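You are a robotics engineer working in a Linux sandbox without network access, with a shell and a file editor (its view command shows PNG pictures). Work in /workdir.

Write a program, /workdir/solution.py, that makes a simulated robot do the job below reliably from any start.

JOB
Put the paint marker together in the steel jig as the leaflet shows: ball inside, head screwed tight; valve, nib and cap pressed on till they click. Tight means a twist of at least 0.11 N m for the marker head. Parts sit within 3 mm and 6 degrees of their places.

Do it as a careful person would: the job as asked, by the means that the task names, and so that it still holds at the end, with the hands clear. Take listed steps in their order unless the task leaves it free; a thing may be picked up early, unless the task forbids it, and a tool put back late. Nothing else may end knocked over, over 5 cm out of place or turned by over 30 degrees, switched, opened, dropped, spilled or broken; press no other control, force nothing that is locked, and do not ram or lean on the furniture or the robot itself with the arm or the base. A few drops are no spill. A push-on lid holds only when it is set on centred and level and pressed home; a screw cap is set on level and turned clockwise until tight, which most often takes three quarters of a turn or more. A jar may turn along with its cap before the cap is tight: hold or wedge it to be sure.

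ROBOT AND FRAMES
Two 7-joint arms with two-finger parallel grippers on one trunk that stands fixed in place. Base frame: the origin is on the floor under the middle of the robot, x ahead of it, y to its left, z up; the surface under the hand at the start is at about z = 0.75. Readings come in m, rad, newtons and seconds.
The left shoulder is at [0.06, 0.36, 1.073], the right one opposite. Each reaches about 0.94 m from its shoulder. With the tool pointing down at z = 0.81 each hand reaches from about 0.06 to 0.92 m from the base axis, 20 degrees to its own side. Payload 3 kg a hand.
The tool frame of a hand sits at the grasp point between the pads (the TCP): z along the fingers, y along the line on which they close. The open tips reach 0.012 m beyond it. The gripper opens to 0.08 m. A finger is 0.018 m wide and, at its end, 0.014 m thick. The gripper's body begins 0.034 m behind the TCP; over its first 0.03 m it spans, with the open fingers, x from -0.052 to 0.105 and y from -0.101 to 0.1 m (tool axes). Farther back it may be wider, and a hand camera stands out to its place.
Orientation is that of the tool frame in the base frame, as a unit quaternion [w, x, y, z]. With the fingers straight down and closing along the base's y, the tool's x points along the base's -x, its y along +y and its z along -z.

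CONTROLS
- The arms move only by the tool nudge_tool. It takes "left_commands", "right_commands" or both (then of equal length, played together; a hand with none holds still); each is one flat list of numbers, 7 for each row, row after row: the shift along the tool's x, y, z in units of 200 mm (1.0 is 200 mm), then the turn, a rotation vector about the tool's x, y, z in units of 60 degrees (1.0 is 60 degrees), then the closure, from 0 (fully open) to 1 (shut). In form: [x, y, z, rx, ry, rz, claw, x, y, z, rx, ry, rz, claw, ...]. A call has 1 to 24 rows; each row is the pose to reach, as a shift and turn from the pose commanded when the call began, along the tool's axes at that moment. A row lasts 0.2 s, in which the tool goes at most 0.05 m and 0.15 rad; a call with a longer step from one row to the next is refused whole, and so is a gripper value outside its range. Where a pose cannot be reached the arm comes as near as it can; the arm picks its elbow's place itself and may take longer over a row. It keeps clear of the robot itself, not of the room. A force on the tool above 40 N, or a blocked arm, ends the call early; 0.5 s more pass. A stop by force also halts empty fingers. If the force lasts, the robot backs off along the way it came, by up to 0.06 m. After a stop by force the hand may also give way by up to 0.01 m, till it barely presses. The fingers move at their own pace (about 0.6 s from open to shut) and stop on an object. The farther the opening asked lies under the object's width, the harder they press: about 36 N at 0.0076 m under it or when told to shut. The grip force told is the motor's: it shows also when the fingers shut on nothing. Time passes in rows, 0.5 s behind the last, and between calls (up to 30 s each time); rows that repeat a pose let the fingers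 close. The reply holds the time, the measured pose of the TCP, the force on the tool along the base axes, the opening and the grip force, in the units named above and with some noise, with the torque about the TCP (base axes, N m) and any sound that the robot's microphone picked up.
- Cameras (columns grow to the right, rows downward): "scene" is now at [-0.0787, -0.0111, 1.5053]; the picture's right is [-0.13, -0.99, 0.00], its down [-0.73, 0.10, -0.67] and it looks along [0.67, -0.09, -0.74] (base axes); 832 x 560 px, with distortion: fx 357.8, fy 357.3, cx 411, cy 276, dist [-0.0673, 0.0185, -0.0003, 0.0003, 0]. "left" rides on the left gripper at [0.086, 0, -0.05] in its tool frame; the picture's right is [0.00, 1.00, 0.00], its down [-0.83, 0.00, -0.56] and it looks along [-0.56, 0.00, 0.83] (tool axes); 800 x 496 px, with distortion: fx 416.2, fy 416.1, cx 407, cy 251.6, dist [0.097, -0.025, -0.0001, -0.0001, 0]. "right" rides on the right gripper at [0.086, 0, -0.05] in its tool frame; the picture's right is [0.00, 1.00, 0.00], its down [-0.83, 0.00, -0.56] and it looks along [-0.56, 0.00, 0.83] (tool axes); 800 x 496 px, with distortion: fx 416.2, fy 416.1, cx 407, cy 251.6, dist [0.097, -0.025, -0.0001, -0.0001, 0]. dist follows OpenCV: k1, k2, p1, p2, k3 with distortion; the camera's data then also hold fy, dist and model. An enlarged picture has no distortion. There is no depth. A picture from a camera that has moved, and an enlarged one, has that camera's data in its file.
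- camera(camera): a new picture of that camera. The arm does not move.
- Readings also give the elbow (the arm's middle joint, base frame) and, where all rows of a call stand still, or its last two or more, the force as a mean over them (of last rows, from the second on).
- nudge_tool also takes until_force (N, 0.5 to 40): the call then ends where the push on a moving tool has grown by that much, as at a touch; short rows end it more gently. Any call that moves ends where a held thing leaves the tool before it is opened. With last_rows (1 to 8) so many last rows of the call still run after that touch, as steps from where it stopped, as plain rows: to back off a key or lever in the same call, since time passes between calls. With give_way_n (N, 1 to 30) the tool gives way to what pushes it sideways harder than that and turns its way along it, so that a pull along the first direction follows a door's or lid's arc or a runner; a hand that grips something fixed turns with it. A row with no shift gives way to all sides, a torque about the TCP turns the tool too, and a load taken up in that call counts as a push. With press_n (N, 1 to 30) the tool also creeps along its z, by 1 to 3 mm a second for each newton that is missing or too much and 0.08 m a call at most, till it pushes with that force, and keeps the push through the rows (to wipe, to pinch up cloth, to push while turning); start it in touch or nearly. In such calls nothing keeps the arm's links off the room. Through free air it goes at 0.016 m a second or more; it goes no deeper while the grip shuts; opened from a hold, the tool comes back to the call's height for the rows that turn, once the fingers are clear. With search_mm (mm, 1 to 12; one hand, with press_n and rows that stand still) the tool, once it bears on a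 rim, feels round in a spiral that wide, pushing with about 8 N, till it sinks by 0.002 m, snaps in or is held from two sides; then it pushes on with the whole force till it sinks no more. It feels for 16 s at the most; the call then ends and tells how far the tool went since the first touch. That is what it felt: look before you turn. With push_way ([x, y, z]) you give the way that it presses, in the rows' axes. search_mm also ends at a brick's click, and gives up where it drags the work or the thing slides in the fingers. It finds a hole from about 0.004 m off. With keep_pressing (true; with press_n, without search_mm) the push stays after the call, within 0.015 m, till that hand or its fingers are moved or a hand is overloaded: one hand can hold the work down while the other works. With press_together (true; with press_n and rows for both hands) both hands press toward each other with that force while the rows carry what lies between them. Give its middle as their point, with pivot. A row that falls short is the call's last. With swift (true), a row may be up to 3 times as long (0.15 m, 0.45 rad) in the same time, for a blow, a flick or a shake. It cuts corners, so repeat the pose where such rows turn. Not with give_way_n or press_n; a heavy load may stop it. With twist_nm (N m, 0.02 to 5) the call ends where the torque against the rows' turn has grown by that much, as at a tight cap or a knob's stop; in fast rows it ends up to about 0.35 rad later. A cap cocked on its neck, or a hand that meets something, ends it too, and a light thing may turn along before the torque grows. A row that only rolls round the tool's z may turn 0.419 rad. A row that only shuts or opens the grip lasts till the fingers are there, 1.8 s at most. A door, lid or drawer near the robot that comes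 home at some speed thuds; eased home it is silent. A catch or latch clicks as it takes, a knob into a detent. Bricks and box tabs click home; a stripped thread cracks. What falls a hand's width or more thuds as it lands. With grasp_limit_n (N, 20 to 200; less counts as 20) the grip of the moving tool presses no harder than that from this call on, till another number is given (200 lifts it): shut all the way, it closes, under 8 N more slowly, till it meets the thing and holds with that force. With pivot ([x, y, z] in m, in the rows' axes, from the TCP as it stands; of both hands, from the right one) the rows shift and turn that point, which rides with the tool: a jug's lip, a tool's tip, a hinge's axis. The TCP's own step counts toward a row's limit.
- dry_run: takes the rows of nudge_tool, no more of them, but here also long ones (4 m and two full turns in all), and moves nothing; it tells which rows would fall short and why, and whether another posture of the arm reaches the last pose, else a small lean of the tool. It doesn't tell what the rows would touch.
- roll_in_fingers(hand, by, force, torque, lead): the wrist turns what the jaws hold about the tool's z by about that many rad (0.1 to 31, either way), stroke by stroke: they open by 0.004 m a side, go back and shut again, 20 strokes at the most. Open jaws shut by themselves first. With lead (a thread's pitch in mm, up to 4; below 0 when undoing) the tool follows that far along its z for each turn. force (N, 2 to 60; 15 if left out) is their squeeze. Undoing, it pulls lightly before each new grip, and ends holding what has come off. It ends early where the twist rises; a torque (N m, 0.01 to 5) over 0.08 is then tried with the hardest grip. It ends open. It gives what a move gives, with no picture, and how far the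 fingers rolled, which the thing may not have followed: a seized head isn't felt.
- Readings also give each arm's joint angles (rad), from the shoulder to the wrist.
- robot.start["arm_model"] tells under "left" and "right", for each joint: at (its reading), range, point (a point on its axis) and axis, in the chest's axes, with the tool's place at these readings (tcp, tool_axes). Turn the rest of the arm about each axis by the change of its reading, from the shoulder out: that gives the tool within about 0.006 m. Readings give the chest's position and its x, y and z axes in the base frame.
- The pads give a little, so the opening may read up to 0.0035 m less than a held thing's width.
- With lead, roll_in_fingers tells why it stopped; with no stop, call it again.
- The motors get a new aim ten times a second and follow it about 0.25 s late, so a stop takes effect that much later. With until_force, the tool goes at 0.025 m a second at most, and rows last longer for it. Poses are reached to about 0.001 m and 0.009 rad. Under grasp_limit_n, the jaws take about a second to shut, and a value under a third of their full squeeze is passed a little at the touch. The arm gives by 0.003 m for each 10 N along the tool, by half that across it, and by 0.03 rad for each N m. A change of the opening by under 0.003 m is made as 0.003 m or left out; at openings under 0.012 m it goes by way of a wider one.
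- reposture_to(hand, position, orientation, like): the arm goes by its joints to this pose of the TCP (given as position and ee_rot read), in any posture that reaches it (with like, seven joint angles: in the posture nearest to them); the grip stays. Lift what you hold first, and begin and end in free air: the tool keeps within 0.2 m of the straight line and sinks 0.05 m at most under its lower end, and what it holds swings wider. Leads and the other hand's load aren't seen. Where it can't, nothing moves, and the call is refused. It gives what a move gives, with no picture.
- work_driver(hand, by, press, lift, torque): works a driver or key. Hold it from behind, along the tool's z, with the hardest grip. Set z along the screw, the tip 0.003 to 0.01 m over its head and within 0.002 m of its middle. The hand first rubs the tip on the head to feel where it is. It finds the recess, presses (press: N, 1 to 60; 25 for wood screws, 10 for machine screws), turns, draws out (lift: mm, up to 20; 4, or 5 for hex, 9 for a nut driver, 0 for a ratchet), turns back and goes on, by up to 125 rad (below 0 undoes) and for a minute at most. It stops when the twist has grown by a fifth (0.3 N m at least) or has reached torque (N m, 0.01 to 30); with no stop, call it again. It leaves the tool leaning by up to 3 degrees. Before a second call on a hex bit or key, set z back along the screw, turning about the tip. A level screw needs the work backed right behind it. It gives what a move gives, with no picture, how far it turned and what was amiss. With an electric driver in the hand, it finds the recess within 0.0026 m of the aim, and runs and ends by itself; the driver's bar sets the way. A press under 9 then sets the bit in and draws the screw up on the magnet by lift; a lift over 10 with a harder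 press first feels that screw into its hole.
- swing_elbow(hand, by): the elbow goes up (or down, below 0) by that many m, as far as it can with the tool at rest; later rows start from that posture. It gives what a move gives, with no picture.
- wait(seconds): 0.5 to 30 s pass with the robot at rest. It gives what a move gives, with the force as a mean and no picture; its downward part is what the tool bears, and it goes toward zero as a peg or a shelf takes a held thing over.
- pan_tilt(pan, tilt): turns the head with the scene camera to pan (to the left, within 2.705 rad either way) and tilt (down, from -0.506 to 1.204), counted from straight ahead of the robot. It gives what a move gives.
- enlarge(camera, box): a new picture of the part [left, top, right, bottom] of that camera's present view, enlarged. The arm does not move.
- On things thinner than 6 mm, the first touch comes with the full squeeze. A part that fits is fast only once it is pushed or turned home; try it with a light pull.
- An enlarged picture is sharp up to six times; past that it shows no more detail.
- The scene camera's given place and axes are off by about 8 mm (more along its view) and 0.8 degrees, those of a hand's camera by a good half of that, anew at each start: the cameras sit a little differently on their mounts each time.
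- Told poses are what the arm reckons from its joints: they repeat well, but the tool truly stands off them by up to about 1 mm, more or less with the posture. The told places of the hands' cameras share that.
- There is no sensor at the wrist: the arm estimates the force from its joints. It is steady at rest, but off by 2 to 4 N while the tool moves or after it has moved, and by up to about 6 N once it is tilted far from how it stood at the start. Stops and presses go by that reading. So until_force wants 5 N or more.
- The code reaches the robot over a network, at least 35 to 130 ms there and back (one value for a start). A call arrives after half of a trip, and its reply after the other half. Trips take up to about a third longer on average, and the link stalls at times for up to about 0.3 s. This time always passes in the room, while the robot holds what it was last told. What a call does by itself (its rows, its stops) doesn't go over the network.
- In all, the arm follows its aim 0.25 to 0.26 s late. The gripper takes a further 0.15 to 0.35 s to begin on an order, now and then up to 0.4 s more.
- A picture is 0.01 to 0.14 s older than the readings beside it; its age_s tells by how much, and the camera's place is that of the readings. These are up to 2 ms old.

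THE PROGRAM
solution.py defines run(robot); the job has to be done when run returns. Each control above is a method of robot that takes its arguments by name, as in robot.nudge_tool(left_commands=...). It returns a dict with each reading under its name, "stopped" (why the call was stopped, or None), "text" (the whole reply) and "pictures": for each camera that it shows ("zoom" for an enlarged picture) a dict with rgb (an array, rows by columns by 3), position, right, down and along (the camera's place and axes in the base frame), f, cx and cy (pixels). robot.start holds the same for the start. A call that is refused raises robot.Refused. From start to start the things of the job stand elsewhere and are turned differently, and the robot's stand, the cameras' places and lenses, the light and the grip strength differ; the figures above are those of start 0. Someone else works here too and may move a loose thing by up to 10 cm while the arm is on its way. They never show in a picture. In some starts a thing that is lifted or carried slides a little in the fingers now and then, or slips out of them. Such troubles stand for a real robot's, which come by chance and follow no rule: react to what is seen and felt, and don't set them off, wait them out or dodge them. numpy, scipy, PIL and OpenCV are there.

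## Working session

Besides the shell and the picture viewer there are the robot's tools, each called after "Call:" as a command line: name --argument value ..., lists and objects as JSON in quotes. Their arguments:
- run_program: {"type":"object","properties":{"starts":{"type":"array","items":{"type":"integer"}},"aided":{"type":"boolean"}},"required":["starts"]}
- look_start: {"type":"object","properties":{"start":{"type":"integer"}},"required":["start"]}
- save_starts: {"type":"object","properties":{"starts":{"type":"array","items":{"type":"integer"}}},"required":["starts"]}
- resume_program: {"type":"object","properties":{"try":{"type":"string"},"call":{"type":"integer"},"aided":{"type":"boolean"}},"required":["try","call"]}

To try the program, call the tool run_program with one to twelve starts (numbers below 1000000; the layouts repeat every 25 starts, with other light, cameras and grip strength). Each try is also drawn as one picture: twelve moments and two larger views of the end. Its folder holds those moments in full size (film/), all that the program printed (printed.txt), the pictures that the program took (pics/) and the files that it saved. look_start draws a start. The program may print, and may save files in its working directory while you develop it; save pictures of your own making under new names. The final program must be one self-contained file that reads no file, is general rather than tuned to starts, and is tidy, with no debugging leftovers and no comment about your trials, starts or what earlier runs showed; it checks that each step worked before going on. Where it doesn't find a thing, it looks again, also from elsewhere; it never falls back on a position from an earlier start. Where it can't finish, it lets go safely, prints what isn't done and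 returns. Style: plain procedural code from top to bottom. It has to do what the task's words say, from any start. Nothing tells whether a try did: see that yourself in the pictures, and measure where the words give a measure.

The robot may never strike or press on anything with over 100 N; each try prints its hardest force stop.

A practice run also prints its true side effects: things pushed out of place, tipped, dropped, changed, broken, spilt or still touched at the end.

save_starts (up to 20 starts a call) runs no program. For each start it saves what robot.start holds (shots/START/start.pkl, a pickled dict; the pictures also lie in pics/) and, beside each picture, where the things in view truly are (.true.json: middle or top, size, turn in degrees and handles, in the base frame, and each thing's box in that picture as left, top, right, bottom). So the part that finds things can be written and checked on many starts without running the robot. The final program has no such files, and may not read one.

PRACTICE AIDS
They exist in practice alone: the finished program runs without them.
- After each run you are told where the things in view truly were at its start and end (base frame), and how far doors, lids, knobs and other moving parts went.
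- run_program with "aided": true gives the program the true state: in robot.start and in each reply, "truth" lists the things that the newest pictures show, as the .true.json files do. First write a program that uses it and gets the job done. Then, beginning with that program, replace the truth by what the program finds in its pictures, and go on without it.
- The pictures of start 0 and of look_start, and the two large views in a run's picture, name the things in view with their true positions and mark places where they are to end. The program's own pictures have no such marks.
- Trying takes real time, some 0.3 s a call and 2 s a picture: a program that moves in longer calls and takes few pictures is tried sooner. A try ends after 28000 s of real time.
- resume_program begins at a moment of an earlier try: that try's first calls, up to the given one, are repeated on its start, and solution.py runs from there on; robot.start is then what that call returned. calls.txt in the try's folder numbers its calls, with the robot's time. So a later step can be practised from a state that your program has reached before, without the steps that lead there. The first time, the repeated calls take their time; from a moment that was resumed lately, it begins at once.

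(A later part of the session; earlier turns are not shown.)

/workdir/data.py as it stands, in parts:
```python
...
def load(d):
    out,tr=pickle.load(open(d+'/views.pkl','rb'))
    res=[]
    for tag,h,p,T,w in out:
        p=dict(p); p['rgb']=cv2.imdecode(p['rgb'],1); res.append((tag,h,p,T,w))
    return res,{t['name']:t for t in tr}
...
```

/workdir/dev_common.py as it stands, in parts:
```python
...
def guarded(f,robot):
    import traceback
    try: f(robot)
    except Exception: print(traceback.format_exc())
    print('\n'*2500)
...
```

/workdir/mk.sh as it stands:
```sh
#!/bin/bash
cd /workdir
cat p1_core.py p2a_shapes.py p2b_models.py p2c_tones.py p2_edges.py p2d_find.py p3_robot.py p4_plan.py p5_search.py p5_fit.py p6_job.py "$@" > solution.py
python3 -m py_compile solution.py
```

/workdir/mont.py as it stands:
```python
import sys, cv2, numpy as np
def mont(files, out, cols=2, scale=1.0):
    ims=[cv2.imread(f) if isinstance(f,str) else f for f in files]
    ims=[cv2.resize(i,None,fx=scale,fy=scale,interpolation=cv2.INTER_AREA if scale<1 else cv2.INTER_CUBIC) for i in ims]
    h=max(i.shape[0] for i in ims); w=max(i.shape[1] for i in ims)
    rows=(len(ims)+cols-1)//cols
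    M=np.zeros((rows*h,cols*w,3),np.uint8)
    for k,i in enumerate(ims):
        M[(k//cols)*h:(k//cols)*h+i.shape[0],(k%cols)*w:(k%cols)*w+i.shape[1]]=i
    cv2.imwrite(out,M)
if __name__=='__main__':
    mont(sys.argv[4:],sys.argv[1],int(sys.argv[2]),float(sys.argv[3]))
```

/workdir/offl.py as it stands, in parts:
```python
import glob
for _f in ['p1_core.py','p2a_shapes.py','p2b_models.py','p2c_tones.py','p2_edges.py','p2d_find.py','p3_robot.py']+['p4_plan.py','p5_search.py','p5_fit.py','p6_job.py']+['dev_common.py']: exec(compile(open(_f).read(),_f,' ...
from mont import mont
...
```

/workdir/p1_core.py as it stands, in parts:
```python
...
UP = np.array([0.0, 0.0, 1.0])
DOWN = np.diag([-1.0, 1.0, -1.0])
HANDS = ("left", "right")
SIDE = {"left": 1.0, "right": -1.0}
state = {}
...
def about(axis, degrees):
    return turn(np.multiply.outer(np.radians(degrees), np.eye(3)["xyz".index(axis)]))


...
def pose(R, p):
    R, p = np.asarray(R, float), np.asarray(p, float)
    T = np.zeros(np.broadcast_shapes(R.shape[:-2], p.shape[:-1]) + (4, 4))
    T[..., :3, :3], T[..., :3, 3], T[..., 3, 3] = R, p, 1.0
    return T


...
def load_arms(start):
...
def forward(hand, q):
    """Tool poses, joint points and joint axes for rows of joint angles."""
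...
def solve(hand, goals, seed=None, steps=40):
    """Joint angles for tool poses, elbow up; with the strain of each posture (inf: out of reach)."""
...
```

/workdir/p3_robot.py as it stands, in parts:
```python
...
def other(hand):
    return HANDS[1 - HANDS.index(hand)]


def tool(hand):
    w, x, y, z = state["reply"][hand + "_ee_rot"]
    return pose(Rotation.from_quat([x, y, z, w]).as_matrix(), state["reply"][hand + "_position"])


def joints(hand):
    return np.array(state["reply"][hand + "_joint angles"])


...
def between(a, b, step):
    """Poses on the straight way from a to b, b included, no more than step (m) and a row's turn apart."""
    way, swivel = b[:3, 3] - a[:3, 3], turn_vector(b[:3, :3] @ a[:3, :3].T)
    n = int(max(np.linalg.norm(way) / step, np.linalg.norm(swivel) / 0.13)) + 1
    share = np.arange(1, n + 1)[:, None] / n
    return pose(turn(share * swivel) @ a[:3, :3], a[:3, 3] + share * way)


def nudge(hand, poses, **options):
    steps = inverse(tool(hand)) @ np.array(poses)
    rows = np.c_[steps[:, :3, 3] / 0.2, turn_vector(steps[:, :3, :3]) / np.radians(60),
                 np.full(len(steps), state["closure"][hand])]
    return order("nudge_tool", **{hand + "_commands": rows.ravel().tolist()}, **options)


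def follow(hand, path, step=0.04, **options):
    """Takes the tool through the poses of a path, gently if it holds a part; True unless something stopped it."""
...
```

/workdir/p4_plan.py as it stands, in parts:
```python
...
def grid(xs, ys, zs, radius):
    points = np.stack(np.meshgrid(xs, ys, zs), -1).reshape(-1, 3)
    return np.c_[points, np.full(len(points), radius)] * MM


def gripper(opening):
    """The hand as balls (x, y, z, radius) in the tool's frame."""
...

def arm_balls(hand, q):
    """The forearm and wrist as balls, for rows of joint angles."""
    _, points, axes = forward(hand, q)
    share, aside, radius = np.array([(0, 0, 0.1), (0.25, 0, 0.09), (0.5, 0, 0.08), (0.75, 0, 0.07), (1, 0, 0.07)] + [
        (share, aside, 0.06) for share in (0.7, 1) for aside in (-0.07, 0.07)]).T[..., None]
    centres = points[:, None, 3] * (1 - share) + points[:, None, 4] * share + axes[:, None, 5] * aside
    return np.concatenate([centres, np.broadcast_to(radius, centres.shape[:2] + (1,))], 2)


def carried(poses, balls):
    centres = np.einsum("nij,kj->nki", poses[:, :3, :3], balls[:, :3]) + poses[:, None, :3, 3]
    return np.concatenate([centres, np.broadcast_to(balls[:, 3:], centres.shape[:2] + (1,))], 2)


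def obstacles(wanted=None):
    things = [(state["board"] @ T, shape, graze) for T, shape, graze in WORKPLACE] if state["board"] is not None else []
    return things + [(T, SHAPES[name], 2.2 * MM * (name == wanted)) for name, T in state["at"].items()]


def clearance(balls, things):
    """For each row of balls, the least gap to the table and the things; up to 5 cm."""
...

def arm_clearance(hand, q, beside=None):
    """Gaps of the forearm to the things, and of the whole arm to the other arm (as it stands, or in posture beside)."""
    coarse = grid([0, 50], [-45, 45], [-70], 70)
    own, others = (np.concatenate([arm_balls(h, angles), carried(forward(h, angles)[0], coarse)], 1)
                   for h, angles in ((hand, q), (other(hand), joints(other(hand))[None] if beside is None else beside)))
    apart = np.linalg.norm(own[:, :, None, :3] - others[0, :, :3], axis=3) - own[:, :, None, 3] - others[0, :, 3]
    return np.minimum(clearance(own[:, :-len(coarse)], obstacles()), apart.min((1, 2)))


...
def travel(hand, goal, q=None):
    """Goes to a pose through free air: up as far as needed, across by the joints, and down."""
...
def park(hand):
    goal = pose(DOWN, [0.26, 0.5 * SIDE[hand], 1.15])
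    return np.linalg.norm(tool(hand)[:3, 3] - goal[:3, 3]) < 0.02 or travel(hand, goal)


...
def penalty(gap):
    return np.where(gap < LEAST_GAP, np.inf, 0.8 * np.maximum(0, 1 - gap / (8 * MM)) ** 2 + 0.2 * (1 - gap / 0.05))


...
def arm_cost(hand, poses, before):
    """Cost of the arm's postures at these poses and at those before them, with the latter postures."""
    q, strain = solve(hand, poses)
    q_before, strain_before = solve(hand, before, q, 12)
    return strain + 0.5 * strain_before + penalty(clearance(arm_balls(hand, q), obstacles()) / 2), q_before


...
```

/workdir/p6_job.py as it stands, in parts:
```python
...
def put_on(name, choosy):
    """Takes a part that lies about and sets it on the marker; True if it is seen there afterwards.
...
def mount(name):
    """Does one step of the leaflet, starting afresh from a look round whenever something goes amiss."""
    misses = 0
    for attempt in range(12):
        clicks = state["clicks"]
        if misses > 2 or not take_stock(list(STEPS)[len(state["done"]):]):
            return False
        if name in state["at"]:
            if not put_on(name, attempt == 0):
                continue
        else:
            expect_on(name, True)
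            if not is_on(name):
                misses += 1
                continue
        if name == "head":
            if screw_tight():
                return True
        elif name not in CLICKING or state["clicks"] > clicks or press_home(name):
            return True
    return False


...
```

Call:
run_program --starts '[1004]' --aided true

```text
start 1004: the program ran to its end; ended at 1500 s after 930 calls; force stops 0; side effects: none; picture: runs/034_start1004/film.png
truly, at the start (base frame, m): steel jig middle [0.666, -0.176, 0.776], turned -13.0 degrees; marker barrel middle [0.849, -0.176, 0.764], turned 92.0 degrees; mixing ball middle [0.572, -0.187, 0.764], turned 54.0 degrees; yellow flow ring middle [0.784, -0.032, 0.762], turned -36.0 degrees; marker valve middle [0.726, -0.093, 0.771], turned 157.0 degrees; marker head middle [0.536, -0.022, 0.774], turned 75.0 degrees; marker nib middle [0.598, -0.089, 0.765], turned 116.0 degrees; marker cap middle [0.591, -0.012, 0.772], turned 176.0 degrees; paint marker leaflet middle [0.65, -0.498, 0.883], turned -180.0 degrees; purple tape roll middle [0.468, -0.361, 0.772], turned 0.0 degrees; paint marker board middle [0.63, -0.1, 0.761], turned 180.0 degrees
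truly, at the end (base frame, m): steel jig middle [0.666, -0.176, 0.776], turned -14.0 degrees; marker barrel middle [0.666, -0.177, 0.819], turned 166.0 degrees; yellow flow ring middle [0.667, -0.177, 0.876], turned -26.0 degrees; marker valve middle [0.666, -0.177, 0.87], turned 8.0 degrees; marker head middle [0.666, -0.177, 0.879], turned 1.0 degrees; marker cap middle [0.666, -0.177, 0.909], turned -29.0 degrees
truly, parts that move: computer monitor power button slides from 0 (shut) to 4 (open) mm: -0 at the start, -0 to -0 on the way, -0 at the end
```

```bash
cd /workdir && grep -v "^ *seen\|^         \|board moved\|^$" runs/034_start1004/printed.txt | cut -c1-210 | head -150
```

```text
NOTE jig [ 665.94 -176.33  776.33] ax [0. 0. 1.] err [-0.06 -0.33  0.33] tilt 0/0
SAVED s0 41
SHUT IN head
head choose_loose left (np.float64(12.5), 60, 0, 0) 1.53
   then (np.float64(12.5), 60, 0, 0) 0.72
   gripped l [539.9 -23.6 777.2] F [ 0.6 -0.8  1. ] w 31.3
   goal [539.58 -23.39 777.21] span 31.4
   set down head [468.5   98.94 772.5 ] [0. 0. 1.]
      carried [ 0.36  0.06 -0.43  0.01  0.18 -0.04 -0.17] 0.8
      #71 nudge_tool ["stopped in row 8 (left hand): the force on the tool changed by as much as was asked; the commanded pose now lies on the row's line, as far along as the tool got"]
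   down l [469.1  96.6 778.3] F [ 0.1 -0.2  1. ] w 31.3
   goal [470.18  96.17 776.92]
barrel choose_loose right (np.float64(39.5), 105, 0, 90) 3.46
   then (np.float64(39.5), 105, 0, 90) 2.67
   gripped r [ 850.4 -175.7  767.9] F [ 2.2 -1.2  1. ] w 45.5
   goal [ 850.39 -175.68  767.92] span 46.0
   set down barrel [ 390.67 -140.85  764.  ] [-0.87 -0.5   0.  ]
      carried [ 0.14  0.01 -0.16 -0.    0.12  0.01 -0.07] 0.5
      carried [ 0.14  0.   -0.15  0.    0.05  0.   -0.05] 0.6
      carried [ 0.02 -0.   -0.02 -0.   -0.    0.   -0.01] 0.8
      #127 nudge_tool ["stopped in row 8 (right hand): the force on the tool changed by as much as was asked; the commanded pose now lies on the row's line, as far along as the tool got"]
   down r [ 391.1 -140.2  769.3] F [ 1.  -1.2  0. ] w 45.5
   goal [ 390.65 -140.82  767.6 ]
barrel choose left (58, -40, -2.5, 90) 2.05
      #149 reposture_to ['it found no way there; nothing moved']
      #150 nudge_tool ['left hand out of reach, approached as far as the arm can: row 16 (row 16: the arm would meet the other arm; short by 0.018 m and 0.087 rad)']
barrel choose left (58, -40, -2.5, 90) 2.75
      #164 reposture_to ['it found no way there; nothing moved']
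      #166 nudge_tool ['left hand out of reach, approached as far as the arm can: row 1 (row 1: the arm would meet the other arm; short by 0.024 m and 0.0 rad)']
   then (58, -40, -2.5, 90) 1.97
   gripped l [ 371.2 -150.9  769.1] F [-0.6 -0.3 -0.5] w 45.5
   goal [ 371.19 -151.    769.19] span 46.0
      carried [ 0.13  0.06 -0.18  0.01  0.12 -0.01 -0.07] 0.7
      #183 nudge_tool ['heard: thud', 'stopped in row 5 (left hand): the held thing left the tool; the commanded pose is now the measured one']
The barrel slipped out of the fingers.
barrel choose left (48, -60, -7.5, 0) 4.97
      #221 nudge_tool ['left hand out of reach, approached as far as the arm can: row 2 (row 2: the arm would meet the other arm; short by 0.029 m and 0.0 rad)']
barrel choose_loose left (np.float64(39.5), -90, 0, 0) 3.40
   then (np.float64(39.5), -90, 0, 0) 2.60
   gripped l [ 387.3 -263.8  776.7] F [-0.5 -1.4  1.9] w 27.5
   goal [ 387.36 -263.84  777.01] span 28.0
   set down barrel [669.48 101.55 773.  ] [0.5  0.87 0.  ]
      #256 nudge_tool ['heard: thud', 'stopped in row 8 (left hand): the held thing left the tool; the commanded pose is now the measured one']
   set down barrel [389.62  21.09 773.  ] [-0.5  -0.87  0.  ]
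The barrel slipped out of the fingers.
barrel choose right (58, -60, 0, 90) 3.47
barrel choose_loose left (np.float64(39.5), -90, 0, 90) 3.44
   then (np.float64(39.5), -90, 0, 90) 2.64
   gripped l [ 389.3 -236.7  767.8] F [ 0.7 -0.3  0.9] w 45.5
   goal [ 389.36 -236.78  768.13] span 46.0
      #324 nudge_tool ['stopped in row 4 (left hand): the held thing left the tool; the commanded pose is now the measured one']
The barrel slipped out of the fingers.
   NOT TAKEN l [ 389.  -236.5  807.5] F [-0.8 -1.7 -0.7] w 80.0
barrel choose_loose left (np.float64(39.5), 90, 0, 90) 3.48
   then (np.float64(39.5), 90, 0, 90) 2.66
   gripped l [ 386.8 -241.5  768.8] F [0.7 0.2 1.6] w 45.5
   goal [ 386.7  -241.43  767.94] span 46.0
   set down barrel [586.53  99.   764.  ] [0.87 0.5  0.  ]
      carried [ 0.33  0.02 -0.33 -0.    0.21  0.01 -0.15] 0.8
   down l [586.   98.4 768.7] F [-2.2  2.  17.2] w 45.5
   goal [585.73  98.61 768.61]
barrel choose left (58, -40, -2.5, 90) 1.97
   then (58, -40, -2.5, 90) 1.17
   gripped l [606.3 109.8 770. ] F [-0.5 -2.   1.6] w 45.5
   goal [606.07 109.68 769.63] span 46.0
      carried [-0.26  0.08  0.4   0.03 -0.41 -0.09  0.17] 1.1
   watched True
      base left 0.69 [-0.45  0.57 -1.15]
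      base right 0.82 [ 0.28 -0.71 -0.01]
      held 2 0.55 [ 0.01 -2.21 -1.1 ] 0.6 relerr [ 0.51 -0.07 -0.09]
      base left 0.75 [ 0.09 -0.49 -0.14]
      base right 0.76 [-0.57 -0.2   0.29]
      held 2 0.43 [ 0.24  0.34 -0.09] 0.7 relerr [ 0.46 -0.45  0.28]
      shows barrel left 36 0.94
SAVED barrel 456
ball choose right (1, 0, 0, 0) 1.82
   then (1, 0, 0, 0) 0.98
   gripped r [ 571.9 -186.4  771.1] F [-0.2  2.3  1.5] w 11.6
   goal [ 571.93 -186.56  771.5 ] span 13.0
      carried [-0.09  0.    0.1   0.   -0.06 -0.    0.04] 0.8
   watched False
      base right 0.28 [ 1.    1.76 -1.04]
      base right 0.37 [ 0.27  0.03 -0.12]
NOTE neck 1.05
SAVED ball 510
valve choose left (14.8, -15, -2.5, 0) 1.84
valve choose right (14.8, 0, 0, 0) 2.10
   then (14.8, 0, 0, 0) 1.31
   gripped r [726.2 -93.6 785.7] F [1.2 1.6 0.7] w 11.0
   goal [726.1  -93.4  785.32] span 12.0
      carried [ 0.34  0.03 -0.38 -0.01  0.17  0.02 -0.1 ] 0.6
   watched True
      base right 0.34 [-0.23 -0.05 -0.98]
      base left 0.38 [-0.42 -1.04  1.07]
      held 2 0.49 [ 0.6   1.4  -2.28] 2.1 relerr [0.96 0.17 0.65]
      base right 0.39 [-0.14  0.32  0.52]
      base left 0.43 [-0.41 -1.26  0.  ]
      held 2 0.55 [ 0.04  0.14 -0.24] 0.5 relerr [ 0.63 -0.28 -0.66]
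      #588 nudge_tool ['heard: snap']
      shows valve right 60 0.98
SAVED valve 595
ring choose right (1, -15, 0, 0) 1.85
   then (1, -15, 0, 0) 1.07
   gripped r [782.9 -32.4 773.2] F [-0.6  0.4 -2.1] w 20.0
   goal [783.01 -31.48 773.43] span 21.0
      carried [-0.08  0.    0.1  -0.01 -0.07  0.01  0.04] 0.7
      carried [-0.11  0.    0.1  -0.   -0.09  0.    0.07] 0.5
   watched True
      base right 0.61 [-0.73 -1.48  1.9 ]
      base left 0.64 [-0.24  0.03 -1.18]
      held 2 0.61 [ 1.68 -0.14 -0.09] 8.4 relerr [-0.   -1.02 -1.11]
      base right 0.59 [-0.05  0.03 -0.14]
      base left 0.56 [-0.2   0.86 -0.53]
      held 2 0.71 [ 0.3   0.88 -0.14] 1.0 relerr [ 0.78  0.47 -0.77]
      shows ring right 66 0.97
SAVED ring 662
head choose right (7, 0, 0, 0) 1.35
   then (7, 0, 0, 0) 0.55
   gripped r [469.3  99.3 769.6] F [ 0.  -0.1  0.9] w 31.6
   goal [468.63  99.6  769.56] span 31.4
      carried [-0.05  0.    0.05 -0.   -0.01  0.    0.  ] 0.4
   watched True
      base right 0.52 [ 0.65 -0.35 -0.77]
      base left 0.55 [-1.27 -0.49 -1.13]
      held 2 0.57 [ 0.91  0.94 -1.36] 0.8 relerr [-0.19  0.48 -0.2 ]
      base right 0.56 [-0.35  0.09 -0.08]
      base left 0.52 [-0.33 -0.69 -0.92]
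      held 2 0.51 [ 0.17  0.14 -0.04] 0.3 relerr [ 0.69  0.11 -0.16]
      shows head right 131 0.98
   above 0.52 [-0.91  0.4  -0.16]
      #739 roll_in_fingers ['fingers rolled: 13.998', 'strokes: 6']
   rolled r [ 664.9 -176.1  883.1] F [0.5 1.5 1.3] w 48.7
      #740 roll_in_fingers ['fingers rolled: 4.782', 'strokes: 5', 'stopped: the twist at the wrist rose to the torque asked for']
   rolled r [ 665.5 -176.4  882.3] F [-0.6 -0.4  0.4] w 48.7
      #741 roll_in_fingers ['fingers rolled: 0.314', 'strokes: 2', 'stopped: the twist at the wrist rose to the torque asked for']
   rolled r [ 665.4 -176.7  882.5] F [-0.3  1.1 -0.9] w 48.7
SAVED head 743
nib choose_loose left (0, 'ends', 5) 2.88
   then (0, 'ends', 5) 2.08
   gripped l [597.  -88.2 774.8] F [-0.5 -1.4  1.1] w 34.2
   goal [596.95 -87.9  774.51] span 35.0
   set down nib [548.8   99.88 757.5 ] [0.87 0.5  0.  ]
      carried [ 0.02  0.   -0.02 -0.    0.02  0.01 -0.01] 0.3
      carried [ 0.02  0.   -0.02  0.    0.   -0.   -0.  ] 1.0
      #778 nudge_tool ["stopped in row 9 (left hand): the force on the tool changed by as much as was asked; the commanded pose now lies on the row's line, as far along as the tool got"]
   down l [549.   99.8 768.2] F [-0.6 -1.8 -1.2] w 34.2
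   goal [548.94  99.62 766.54]
nib choose left (17.5, -40, -5, 0) 2.39
   then (17.5, -40, -7.5, 0) 1.76
   gripped l [562.6 106.7 767.2] F [ 0.  -2.9  2.1] w 13.9
```

```bash
cd /workdir && grep -n -A12 "^valve choose left\|^barrel choose right" runs/034_start1004/printed.txt | cut -c1-170 | head -40; grep -h "would meet\|out of reach" runs/0[23]*_start*/printed.txt | sed 's/[0-9][0-9.]*/N/g' | sed 's/.*(row N: //' | cut -c1-80 | sort | uniq -c | sort -rn | head; grep -l "would meet" runs/0[23]*_start*/printed.txt; ls runs/034_start1004/*.pkl | sed -n 55,90p | xargs -n1 basename | tr '\n' ' '
```

```text
123:barrel choose right (58, -60, 0, 90) 3.47
124-   board moved [-0.01 -0.03]
125-   seen barrel 2 sup 0.63 col 0.93 [ 390.64 -239.56  764.71] ax [ 0.49 -0.87  0.01] err [ 0.64 -1.56  0.71] tilt 89/90 gap -2.4
126-   seen jig 1 sup 0.64 col 0.84 [ 661.95 -175.55  776.21] ax [ 0. -0.  1.] err [-4.05  0.45  0.21] tilt 0/0 gap -1.9
127-   seen barrel 1 sup 0.57 col 0.45 [ 386.91 -237.92  764.61] ax [ 0.49 -0.87 -0.  ] err [-3.09  0.08  0.61] tilt 90/90 gap -0.9
128-   seen head 1 sup 0.52 col 0.84 [466.38  99.   772.57] ax [0. 0. 1.] err [-2.62  0.    0.57] tilt 0/0 gap 3.5
129-   seen cap 1 sup 0.63 col 0.97 [587.96 -12.29 771.92] ax [ 0.03 -1.    0.02] err [-3.04 -0.29 -0.08] tilt 88/88 gap -3.5
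130-   seen valve 1 sup 0.72 col 0.93 [721.83 -93.   771.02] ax [-0. -0.  1.] err [-4.17 -0.    0.02] tilt 0/0 gap -1.3
131-   seen ring 1 sup 0.94 col 0.84 [779.45 -32.32 762.12] ax [-0.01  0.    1.  ] err [-4.55 -0.32  0.12] tilt 0/0 gap -5.0
132-   seen nib 1 sup 0.78 col 0.93 [594.3  -89.21 765.52] ax [0.9  0.44 0.  ] err [-3.7  -0.21  0.52] tilt 89/90 gap -1.0
133-   seen ball 1 sup 0.73 col 0.91 [ 568.55 -187.21  764.18] ax [0. 0. 1.] err [-3.45 -0.21  0.18] tilt 0/0 gap 0.5
134-barrel choose_loose left (np.float64(39.5), -90, 0, 90) 3.44
135-   board moved [-2.05 -0.57]
--
229:valve choose left (14.8, -15, -2.5, 0) 1.84
230-   board moved [-1.01  2.65]
231-   seen valve 2 sup 0.72 col 0.94 [725.53 -91.62 771.04] ax [ 0. -0.  1.] err [-0.47  1.38  0.04] tilt 0/0 gap -0.8
232-valve choose right (14.8, 0, 0, 0) 2.10
233-   board moved [ 1.62 -1.79]
234-   seen valve 2 sup 0.74 col 0.93 [726.1  -93.4  771.02] ax [-0.  0.  1.] err [ 0.1  -0.4   0.02] tilt 0/0 gap -1.8
235-   then (14.8, 0, 0, 0) 1.31
236-   gripped r [726.2 -93.6 785.7] F [1.2 1.6 0.7] w 11.0
237-   goal [726.1  -93.4  785.32] span 12.0
238-      carried [ 0.34  0.03 -0.38 -0.01  0.17  0.02 -0.1 ] 0.6
239-   watched True
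240-      base right 0.34 [-0.23 -0.05 -0.98]
241-      base left 0.38 [-0.42 -1.04  1.07]
     12 the arm is stretched; short by N m and N rad)']
      9 the arm would meet the other arm; short by N m and N rad)']
      1 the arm is stretched; short by N m and N rad)', "stopped in row N (right hand): 
runs/025_start39/printed.txt
runs/025_start40/printed.txt
runs/025_start42/printed.txt
runs/028_start107/printed.txt
runs/029_start221/printed.txt
runs/034_start1004/printed.txt
v048_valve.pkl v049_ring.pkl v050_nib.pkl v051_ball.pkl v052_board.pkl v053_barrel.pkl v054_jig.pkl v055_head.pkl v056_cap.pkl v057_valve.pkl v058_ring.pkl v059_nib.pkl v060_ball.pkl v061_tile.pkl v062_tile.pkl v063_tile.pkl v064_tile.pkl v065_tile.pkl v066_tile.pkl v067_tile.pkl v068_tile.pkl v069_barrel.pkl v070_board.pkl v071_barrel.pkl v072_jig.pkl v073_barrel.pkl v074_head.pkl v075_cap.pkl v076_valve.pkl v077_ring.pkl v078_nib.pkl v079_ball.pkl v080_board.pkl v081_barrel.pkl v082_jig.pkl v083_head.pkl 
```

```bash
cd /workdir && python3 mont.py tmp/m.png 2 0.9 runs/034_start1004/pics/000_scene.png $(ls runs/034_start1004/film/*.png | sed -n '3p;4p;5p')
```

```text
(no output)
```

View /workdir/tmp/m.png

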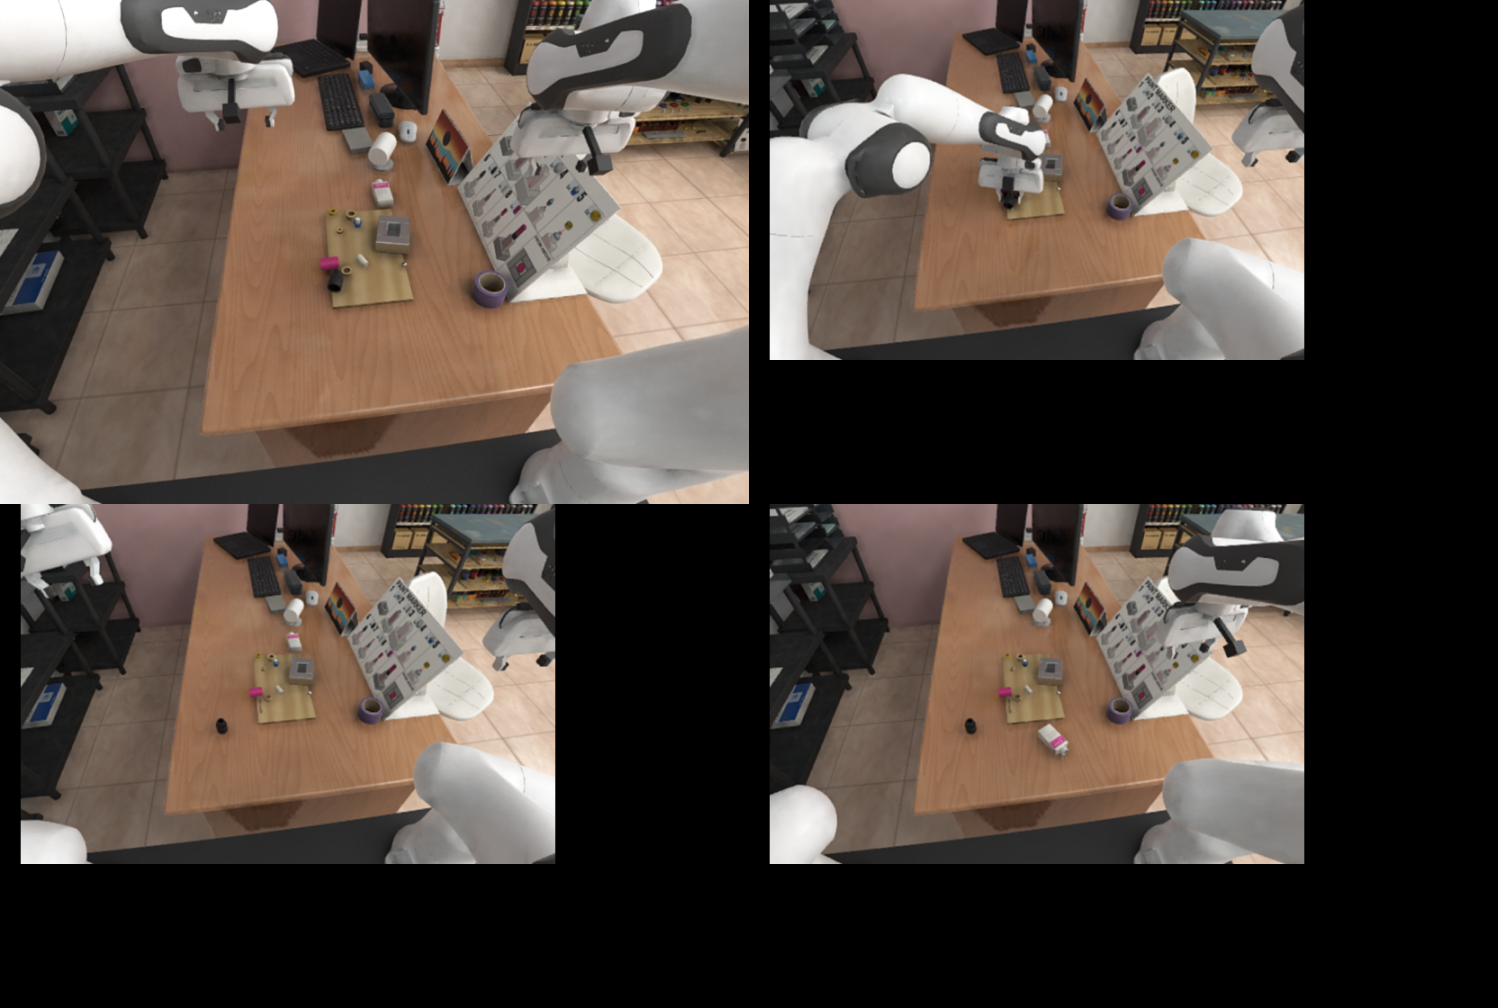

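```bash
cd /workdir && cat > dev_self.py <<'EOF'
def main(robot):
    state.update(robot=robot, reply=robot.start, closure=dict.fromkeys(HANDS, 0.0), camera={}, board=None,
                 at={}, held={}, failed=[], done=[], clicks=0, rolled=0.0)
    load_arms(robot.start); out=[]
    for h in HANDS: park(h)
    for h in HANDS:
        s=SIDE[h]
        for (tx,ty) in ((0.1,-0.36),(0.05,-0.18),(0.02,0.0),(0.1,0.3)):
            for lean,head in ((0,0),(45,0),(45,40),(45,80),(40,-40)):
                for spin in (0,90,180,270):
                    R=about('z',float(head*s))@about('y',-float(lean))@about('z',float(spin))@DOWN
                    if (spin//90+head//40+int(10*ty))%2: continue
                    a=pose(R,[0.47,s*ty*0.3,0.9]); q,c=solve(h,a[None])
                    if not np.isfinite(c[0]) or c[0]>2.5: continue
                    if not travel(h,a,q[0]): continue
                    b=pose(R,[tx,s*ty,0.9]); rows=between(tool(h),b,0.03)[:22]
                    r=nudge(h,list(rows)+[rows[-1]])
                    why=[l for l in r['text'].split('\n') if 'out of reach' in l]
                    out.append((h,joints(h),joints(other(h)),tool(h),why))
                    follow(h,[a])
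        park(h)
    pickle.dump((state['arm'],out),open('self.pkl','wb'))
def run(robot): guarded(main,robot)
EOF
./mk.sh dev_common.py dev_self.py
```

```text
(no output)
```

Call:
run_program --starts '[1]' --aided true

```text
start 1: the program ran to its end; ended at 663 s after 258 calls; force stops 0; side effects: none; picture: runs/035_start1/film.png
truly, at the start (base frame, m): steel jig middle [0.612, -0.009, 0.776], turned 175.0 degrees; marker barrel middle [0.78, -0.032, 0.807], turned 54.0 degrees; mixing ball middle [0.501, 0.027, 0.764], turned -21.0 degrees; yellow flow ring middle [0.679, 0.114, 0.762], turned 29.0 degrees; marker valve middle [0.782, 0.062, 0.773], turned -174.0 degrees; marker head middle [0.507, 0.128, 0.774], turned -66.0 degrees; marker nib middle [0.745, 0.135, 0.765], turned 102.0 degrees; marker cap middle [0.505, -0.021, 0.772], turned -5.0 degrees; paint marker leaflet middle [0.65, -0.348, 0.883], turned -180.0 degrees; purple tape roll middle [0.468, -0.211, 0.772], turned 0.0 degrees; paint marker board middle [0.63, 0.05, 0.761], turned -180.0 degrees
truly, at the end (base frame, m): steel jig middle [0.612, -0.009, 0.776], turned 175.0 degrees; marker barrel middle [0.78, -0.032, 0.807], turned 54.0 degrees; mixing ball middle [0.501, 0.027, 0.764], turned -21.0 degrees; yellow flow ring middle [0.679, 0.114, 0.762], turned 29.0 degrees; marker valve middle [0.782, 0.062, 0.773], turned -174.0 degrees; marker head middle [0.507, 0.128, 0.774], turned -66.0 degrees; marker nib middle [0.745, 0.135, 0.765], turned 102.0 degrees; marker cap middle [0.505, -0.021, 0.772], turned -5.0 degrees
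```

```bash
cd /workdir && cat > t44.py <<'EOF'
exec(open('offl.py').read())
import re
arm,out=pickle.load(open('runs/035_start1/self.pkl','rb')); state['arm']=arm
def seg(p,a,b):
    t=np.clip((p-a)@(b-a)/((b-a)@(b-a)),0,1); return np.linalg.norm(p-a-t[:,None]*(b-a),axis=1)
print(arm['left']['point'])
for h,q,qo,T,why in out:
    w=re.findall(r'row \d+: ([^;]*);',why[0])[-1] if why else ''
    B=np.concatenate([arm_balls(h,q[None]),carried(T[None],gripper(0.08))],1)[0]
    g=[]
    for hh,qq in ((other(h),qo),(h,q)):
        P=forward(hh,qq[None])[1][0]; S=arm[hh]['point'][1]; S=np.array([0.06,0.36*SIDE[hh],1.073])
        b=B if hh!=h else B[3:]
        g+=[(seg(b[:,:3],S-0.35*UP,S)-b[:,3]).min(),(seg(b[:,:3],S,P[3])-b[:,3]).min()]
    print(h[0],T[:3,3],T[:3,2],w[-28:].ljust(28),np.round(np.array(g)*1000),'minx %d'%(1000*(B[2:,0]-B[2:,3]).min()))
EOF
python3 t44.py | sort -k9 | cut -c1-140
```

```text
 [ 0.05  0.35  1.4 ]
 [ 0.06  0.36  1.07]
 [ 0.41  0.24  1.28]
 [ 0.41  0.24  1.28]
 [ 0.5   0.22  1.17]]
 [-0.02  0.37  1.38]
[[ 0.06  0.36  1.07]
r [0.34 0.2  0.9 ] [ 0.71  0.   -0.7 ] arm would meet the other arm [145. 146. 312. 203.] minx 97
r [0.05 0.18 0.9 ] [ 0.71  0.   -0.71]                              [ 75.  73. 305. 202.] minx -163
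r [0.05 0.18 0.9 ] [ 0.71  0.   -0.71]                              [126.  74. 304. 202.] minx -163
r [0.08 0.   0.9 ] [ 0.71  0.   -0.71]  would meet the robot's body [248. 236. 154. 117.] minx -130
l [0.31 0.18 0.9 ] [ 0.71 -0.   -0.71]  would meet the robot's body [485. 456.  58.  33.] minx 10
r [0.34 0.2  0.9 ] [ 0.71  0.   -0.71] arm would meet the other arm [145. 147. 313. 203.] minx 97
r [0.24 0.12 0.9 ] [ 0.12 -0.7  -0.71] arm would meet the other arm [110. 112. 401. 211.] minx 106
r [0.32 0.21 0.9 ] [ 0.12 -0.7  -0.71] arm would meet the other arm [121. 121. 491. 211.] minx 147
r [0.32 0.21 0.9 ] [ 0.12 -0.7  -0.71] arm would meet the other arm [122. 122. 490. 211.] minx 147
l [0.13 0.   0.9 ] [ 0.12  0.7  -0.71] arm would meet the other arm [154. 151. 302. 208.] minx -30
l [0.15 0.27 0.9 ] [ 0.13  0.7  -0.71] s end (1 is at the shoulder) [403. 381.  68.  45.] minx -188
l [0.15 0.27 0.9 ] [ 0.13  0.7  -0.71] s end (1 is at the shoulder) [404. 381.  65.  45.] minx -189
l [ 0.05 -0.18  0.9 ] [ 0.71  0.   -0.71]                              [ 74.  73. 306. 202.] minx -163
l [ 0.05 -0.18  0.9 ] [ 0.71  0.   -0.71]                              [127.  74. 305. 202.] minx -164
r [ 0.02 -0.    0.9 ] [ 0.  0. -1.]                              [249. 245. 163. 128.] minx -116
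l [ 0.09 -0.17  0.9 ] [ 0.  0. -1.] arm would meet the other arm [130. 114. 308. 211.] minx -39
r [ 0.02 -0.    0.9 ] [ 0.01  0.01 -1.  ]                              [250. 246. 163. 129.] minx -116
l [ 0.35 -0.19  0.9 ] [ 0.55  0.45 -0.7 ] arm would meet the other arm [130. 132. 401. 214.] minx 84
l [ 0.02 -0.    0.9 ] [ 0.54  0.45 -0.71]                              [186. 137. 256. 183.] minx -159
l [ 0.02 -0.    0.9 ] [ 0.54  0.46 -0.71]                              [185. 135. 259. 184.] minx -157
l [ 0.32 -0.1   0.9 ] [ 0.54  0.46 -0.71] arm would meet the other arm [153. 155. 320. 207.] minx 62
l [ 0.24 -0.12  0.9 ] [ 0.12  0.69 -0.71] arm would meet the other arm [110. 112. 398. 211.] minx 117
l [ 0.24 -0.12  0.9 ] [ 0.13  0.7  -0.71] arm would meet the other arm [110. 112. 399. 211.] minx 107
l [ 0.32 -0.21  0.9 ] [ 0.12  0.7  -0.71] arm would meet the other arm [123. 123. 491. 211.] minx 148
l [ 0.32 -0.21  0.9 ] [ 0.12  0.7  -0.71] arm would meet the other arm [124. 124. 490. 210.] minx 149
l [ 0.34 -0.2   0.9 ] [ 0.71 -0.   -0.7 ] arm would meet the other arm [145. 147. 312. 203.] minx 95
l [ 0.08 -0.    0.9 ] [ 0.71 -0.   -0.71]  would meet the robot's body [248. 237. 154. 117.] minx -130
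r [ 0.31 -0.18  0.9 ] [ 0.71 -0.   -0.71]  would meet the robot's body [485. 452.  58.  33.] minx 8
l [ 0.34 -0.2   0.9 ] [ 0.71 -0.   -0.71] arm would meet the other arm [145. 146. 313. 203.] minx 97
l [ 0.23 -0.27  0.9 ] [ 0. -0. -1.] arm would meet the other arm [ 79. 102. 394. 216.] minx 99
r [ 0.27 -0.2   0.9 ] [ 0. -0. -1.] s end (1 is at the shoulder) [422. 356.  53.  27.] minx -94
l [ 0.24 -0.26  0.9 ] [ 0.49 -0.41 -0.77] arm would meet the other arm [ 75. 107. 311. 207.] minx -58
l [ 0.24 -0.27  0.9 ] [ 0.49 -0.41 -0.77] arm would meet the other arm [ 76. 107. 314. 208.] minx -53
l [ 0.05 -0.18  0.9 ] [ 0.49 -0.42 -0.76]                              [117. 128. 232. 171.] minx -119
l [ 0.05 -0.18  0.9 ] [ 0.49 -0.42 -0.76]                              [119. 153. 235. 172.] minx -120
l [ 0.11 -0.    0.9 ] [ 0.49 -0.42 -0.76]  would meet the robot's body [297. 303. 103.  74.] minx -149
r [ 0.02 -0.    0.9 ] [ 0.54 -0.45 -0.71]                              [188. 138. 255. 182.] minx -159
r [ 0.26 -0.21  0.9 ] [ 0.54 -0.45 -0.71]  would meet the robot's body [414. 400.  57.  32.] minx 40
r [ 0.02 -0.    0.9 ] [ 0.54 -0.46 -0.71]                              [187. 137. 256. 183.] minx -159
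r [ 0.15 -0.27  0.9 ] [ 0.12 -0.7  -0.7 ] s end (1 is at the shoulder) [403. 379.  64.  46.] minx -190
r [ 0.14 -0.    0.9 ] [ 0.13 -0.7  -0.71] arm would meet the other arm [155. 153. 303. 208.] minx -24
r [ 0.15 -0.27  0.9 ] [ 0.13 -0.7  -0.71] s end (1 is at the shoulder) [403. 382.  67.  45.] minx -189
l [0.26 0.21 0.9 ] [ 0.54  0.45 -0.71]  would meet the robot's body [415. 402.  57.  31.] minx 41
r [0.23 0.12 0.9 ] [ 0.13 -0.69 -0.71] arm would meet the other arm [109. 110. 399. 211.] minx 115
r [0.35 0.19 0.9 ] [ 0.54 -0.46 -0.71] arm would meet the other arm [131. 132. 403. 214.] minx 82
r [0.32 0.1  0.9 ] [ 0.54 -0.45 -0.71] arm would meet the other arm [153. 154. 320. 207.] minx 62
r [0.05 0.18 0.9 ] [ 0.5   0.41 -0.76]                              [115. 127. 235. 173.] minx -121
r [0.05 0.18 0.9 ] [ 0.49  0.41 -0.76]                              [120. 156. 235. 173.] minx -121
r [0.11 0.   0.9 ] [ 0.49  0.42 -0.77]  would meet the robot's body [280. 287. 104.  75.] minx -149
l [0.11 0.   0.9 ] [ 0.49 -0.41 -0.77]  would meet the robot's body [281. 289. 105.  75.] minx -150
r [0.11 0.   0.9 ] [ 0.49  0.41 -0.77]  would meet the robot's body [296. 301. 105.  75.] minx -147
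r [0.24 0.27 0.9 ] [ 0.49  0.41 -0.77] arm would meet the other arm [ 75. 106. 313. 208.] minx -56
r [0.24 0.26 0.9 ] [ 0.49  0.41 -0.77] arm would meet the other arm [ 76. 107. 309. 206.] minx -60
l [0.02 0.   0.9 ] [ 0. -0. -1.]                              [249. 245. 163. 128.] minx -116
l [0.02 0.   0.9 ] [ 0. -0. -1.]                              [250. 246. 164. 129.] minx -116
r [0.22 0.27 0.9 ] [ 0.  0. -1.] arm would meet the other arm [ 70.  96. 390. 214.] minx 108
l [0.26 0.21 0.9 ] [ 0. -0. -1.] s end (1 is at the shoulder) [416. 378.  50.  24.] minx -94
r [0.09 0.17 0.9 ] [-0. -0. -1.] arm would meet the other arm [130. 114. 309. 212.] minx -39
```

```bash
cd /workdir && python3 - <<'EOF'
s=open('p4_plan.py').read()
old=s[s.index("def arm_balls(hand, q):"):s.index("def carried(poses, balls):")]
print(old)
s=s.replace('''def arm_clearance(hand, q, beside=None):
    """Gaps of the forearm to the things, and of the whole arm to the other arm (as it stands, or in posture beside)."""
    coarse = grid([0, 50], [-45, 45], [-70], 70)
    own, others = (np.concatenate([arm_balls(h, angles), carried(forward(h, angles)[0], coarse)], 1)
                   for h, angles in ((hand, q), (other(hand), joints(other(hand))[None] if beside is None else beside)))
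    apart = np.linalg.norm(own[:, :, None, :3] - others[0, :, :3], axis=3) - own[:, :, None, 3] - others[0, :, 3]
    return np.minimum(clearance(own[:, :-len(coarse)], obstacles()), apart.min((1, 2)))
''','''def limb_balls(hand, q):
    """The forearm, the wrist and, roughly, the hand as balls."""
    return np.concatenate([arm_balls(hand, q), carried(forward(hand, q)[0], grid([0, 50], [-45, 45], [-70], 70))], 1)


def arm_clearance(hand, q, beside=None):
    """Gaps of the forearm to the things, and of the whole arm to the other arm (as it stands, or in posture beside)."""
    own, others = limb_balls(hand, q), limb_balls(other(hand), joints(other(hand))[None] if beside is None else beside)
    apart = np.linalg.norm(own[:, :, None, :3] - others[0, :, :3], axis=3) - own[:, :, None, 3] - others[0, :, 3]
    return np.minimum(clearance(arm_balls(hand, q), obstacles()), apart.min((1, 2)))


def shoulder_clearance(hand, q):
    """Gaps of the wrist and hand to the room that the robot keeps free round its shoulders; up to 5 cm."""
    balls = limb_balls(hand, q)[:, 3:]
    gaps = [np.linalg.norm(balls[..., :2] - state["arm"][side]["point"][0, :2], axis=2) - balls[..., 3] - radius
            for side, radius in ((hand, 0.06), (other(hand), 0.155))]
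    return np.minimum(np.min(gaps, (0, 2)), 0.05)
''')
s=s.replace('''    return strain + 0.5 * strain_before + penalty(clearance(arm_balls(hand, q), obstacles()) / 2), q_before
''','''    gaps = np.minimum(clearance(arm_balls(hand, q), obstacles()), shoulder_clearance(hand, q_before))
    return strain + 0.5 * strain_before + penalty(gaps / 2), q_before
''')
open('p4_plan.py','w').write(s)
s=open('p6_job.py').read()
s=s.replace("for attempt in range(12):","for attempt in range(18):").replace("put_on(name, attempt == 0)","put_on(name, attempt % 3 == 0)")
open('p6_job.py','w').write(s)
EOF
cat > t44.py <<'EOF'
exec(open('offl.py').read())
import re
arm,out=pickle.load(open('runs/035_start1/self.pkl','rb')); state['arm']=arm
print(arm['left']['point'][0],arm['left']['axis'][0])
R={}
for h,q,qo,T,why in out:
    w=re.findall(r'row \d+: ([^;]*);',why[0])[-1] if why else ''
    R.setdefault(w,[]).append((int(1000*shoulder_clearance(h,q[None])[0]),round(float(T[0,3]),2)))
for w in R: print(w,sorted(R[w]))
EOF
python3 t44.py; cat t38.py; cat p5_fit.py | sed -n 1,60p
```

```text
def arm_balls(hand, q):
    """The forearm and wrist as balls, for rows of joint angles."""
    _, points, axes = forward(hand, q)
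    share, aside, radius = np.array([(0, 0, 0.1), (0.25, 0, 0.09), (0.5, 0, 0.08), (0.75, 0, 0.07), (1, 0, 0.07)] + [
        (share, aside, 0.06) for share in (0.7, 1) for aside in (-0.07, 0.07)]).T[..., None]
    centres = points[:, None, 3] * (1 - share) + points[:, None, 4] * share + axes[:, None, 5] * aside
    return np.concatenate([centres, np.broadcast_to(radius, centres.shape[:2] + (1,))], 2)



[0.06 0.36 1.07] [ 0.  0. -1.]
the arm would meet the other arm [(-82, 0.24), (-82, 0.24), (-80, 0.22), (-80, 0.24), (-77, 0.24), (-68, 0.23), (-35, 0.32), (-35, 0.32), (-34, 0.32), (-32, 0.32), (-31, 0.09), (-30, 0.09), (-26, 0.24), (-24, 0.24), (-11, 0.35), (-9, 0.35), (-8, 0.23), (-5, 0.24), (3, 0.34), (4, 0.34), (32, 0.34), (32, 0.34), (50, 0.13), (50, 0.14), (50, 0.32), (50, 0.32)]
 [(-93, 0.05), (-92, 0.05), (-68, 0.05), (-67, 0.05), (-42, 0.05), (-42, 0.05), (-36, 0.05), (-35, 0.05), (27, 0.02), (29, 0.02), (30, 0.02), (31, 0.02), (50, 0.02), (50, 0.02), (50, 0.02), (50, 0.02)]
the arm would meet the robot's body [(-44, 0.26), (-43, 0.26), (-43, 0.31), (-43, 0.31), (40, 0.11), (41, 0.11), (41, 0.11), (41, 0.11), (50, 0.08), (50, 0.08)]
joint 2, 4 at its end (1 is at the shoulder) [(-24, 0.15), (-23, 0.15), (-10, 0.26), (8, 0.15), (8, 0.15)]
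joint 4 at its end (1 is at the shoulder) [(-16, 0.27)]
exec(open('t18.py').read().split("def job")[0])
LAY=sorted({int(d.split('start')[1].split('/')[0])%25:d[:-7] for d in sorted(glob.glob('runs/02[2-9]_start*/s0.pkl'))}.values(),key=lambda d:int(d.split('start')[1])%25)
POOL=[]
for d in LAY:
    offline(d+'/s0.pkl'); truthful(); POOL.append({n:inverse(state['board'])@T for n,T in state['at'].items()})
def make(seed):
    r=np.random.default_rng(seed); offline(LAY[r.integers(25)]+'/s0.pkl')
    state['board']=shift([r.choice([.63,.63,.63,.68,.68,.73]),r.choice([-.1,-.05,0,.05,.1]),.75]); state['at']={}
    for n in ['jig']+list(HOLD):
        for k in range(200):
            P=POOL[r.integers(25)]
            if n not in P: continue
            T=state['board']@P[n]; pts=apply(T,surface(SHAPES[n]))
            if all(distance(SHAPES[m],apply(inverse(U),pts)).min()>0.006 and distance(SHAPES[n],apply(inverse(T)@U,surface(SHAPES[m]))).min()>0.006 for m,U in state['at'].items()): break
        state['at'][n]=T
def job(seed):
    make(seed); log.clear(); t0=time.time(); ok=True; worst=0
    for n in list(HOLD)[1:]:
        for k in range(4):
            if not badly_placed(n): break
            make_room(n)
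    for n in HOLD:
        for k in range(6):
            w=choose(n)
            if w: log.append('%s %.1f'%(n[:3],w['total'])); worst=max(worst,w['total']); break
            make_room(n)
        else: ok=False; break
        state['at'].pop(n)
        if n=='barrel': state['at']['marker']=seat('barrel',0)
        state['done']=list(HOLD)[:list(HOLD).index(n)+1]; model_marker(state['done'])
    return '%s %d worst %.1f '%('OK' if ok else 'FAIL',seed,worst)+'|'.join(log)+' %.0fs'%(time.time()-t0)
if __name__=='__main__':
    for seed in (map(int,sys.argv[2:]) if sys.argv[1]=='-' else range(int(sys.argv[1]),int(sys.argv[2]))):
        try: print(job(seed),flush=True)
        except Exception as e:
            import traceback; print('CRASH',seed,traceback.format_exc()[-600:],flush=True)


# --------------------------------------------------------- lining a part up

def held_pose(hand):
    return tool(hand) @ state["held"][hand][1]


def bodies_at(name, height):
    return [solid(body["profile"] / MM, body["tone"], body["half"] / MM, body["creased"], height)
            for body in SHAPES[name]]


def model_marker(names):
    """Makes the marker's model of these parts."""
    heights = {name: HOME[name] if name in state["done"] else landing(name) for name in names if name != "ball"}
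    SHAPES["marker"] = LOOKS["marker"] = [body for name in heights for body in bodies_at(name, heights[name])]


def watch(watcher, working):
    """Sets a hand where its camera sees the other hand's part, at that working pose, from another side."""
    hand = other(watcher)
    point = (working @ state["held"][hand][1])[:3, 3]
    azimuth, rise = (a.ravel() for a in np.meshgrid(np.arange(0, 360, 12.0), [14.0, 24.0, 34.0]))
    out = (about("z", azimuth) @ about("y", -rise))[:, :, 0]
    R = about("z", azimuth + 180) @ about("y", rise - 44) @ DOWN
    poses = pose(R, point + 0.36 * out - R @ state["camera"][watcher]["mount"][:3, 3])
    own = (working @ state["camera"][hand]["mount"])[:3, 3] - point
    apart = np.abs((azimuth - np.degrees(np.arctan2(own[1], own[0])) + 90) % 180 - 90)
    q, strain = solve(watcher, poses)
    sight = np.pad(point + np.linspace(0.035, 0.35, 32)[:, None] * out[:, None], ((0, 0), (0, 0), (0, 1)))
    posture = solve(hand, working[None], joints(hand), 12)[0]
    balls = np.vstack([carried(working[None], gripper(width(hand)))[0], arm_balls(hand, posture)[0]])
    open_way = (np.linalg.norm(sight[:, :, None, :3] - balls[:, :3], axis=3) - balls[:, 3]).min((1, 2))
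    gap = np.minimum(clearance(carried(poses, gripper(0.08)), obstacles()),
                     np.minimum(arm_clearance(watcher, q), arm_clearance(watcher, q, posture)))
    behind = apply(inverse(state["board"] @ LEAFLET[0]), point - np.linspace(0.1, 0.5, 17)[:, None] * out[:, None])
    cost = strain + ((apart - 60) / 25) ** 2 + np.abs(rise - 24) / 30 + 2 * np.maximum(0, 1 - open_way / 0.02)
    cost += 0.8 * np.any((distance(LEAFLET[1], behind) < 0.01) & (apply(LEAFLET[0], behind)[..., 2] > 0), 1)
    cost[(gap < 0.035) | (open_way < 4 * MM) | (clearance(sight, obstacles()) < 4 * MM) | (apart < 25)] = np.inf
    return any(np.isfinite(cost[k]) and travel(watcher, poses[k], q[k]) for k in np.argsort(cost)[:4])


def in_fingers(name, part, hand, views):
    """Fits a held part's pose, allowing that it has slid or turned between the pads."""
    pad, closing = apply(tool(hand), PAD_MIDDLE * UP), tool(hand)[:3, 1]
    best = refine(name, part, views, 3 * MM, 3 * MM, 0.06)
    for _ in range(3):
        T = best[0]
        sizes = (-1, 1) if best[1] > 0.4 else (-3, -2, -1, 1, 2, 3)
        slips = [slip for size in sizes for slip in (
            shift(5 * MM * size * T[:3, 2]), shift(4 * MM * size * np.cross(closing, T[:3, 2])),
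            shift(-4 * MM * size * UP), turned_about(pad, turn(0.17 * size * closing)))]
        slips += [shift(-slide * MM * T[:3, 2]) for slide in range(18, 43, 4) if name == "barrel"]
        rival = max((refine(name, slip @ T, views, 3 * MM, 3 * MM, 0.06) for slip in slips), key=lambda found: found[1])
        if rival[1] < best[1] + 0.08:
            break
        best = rival
    return best
```

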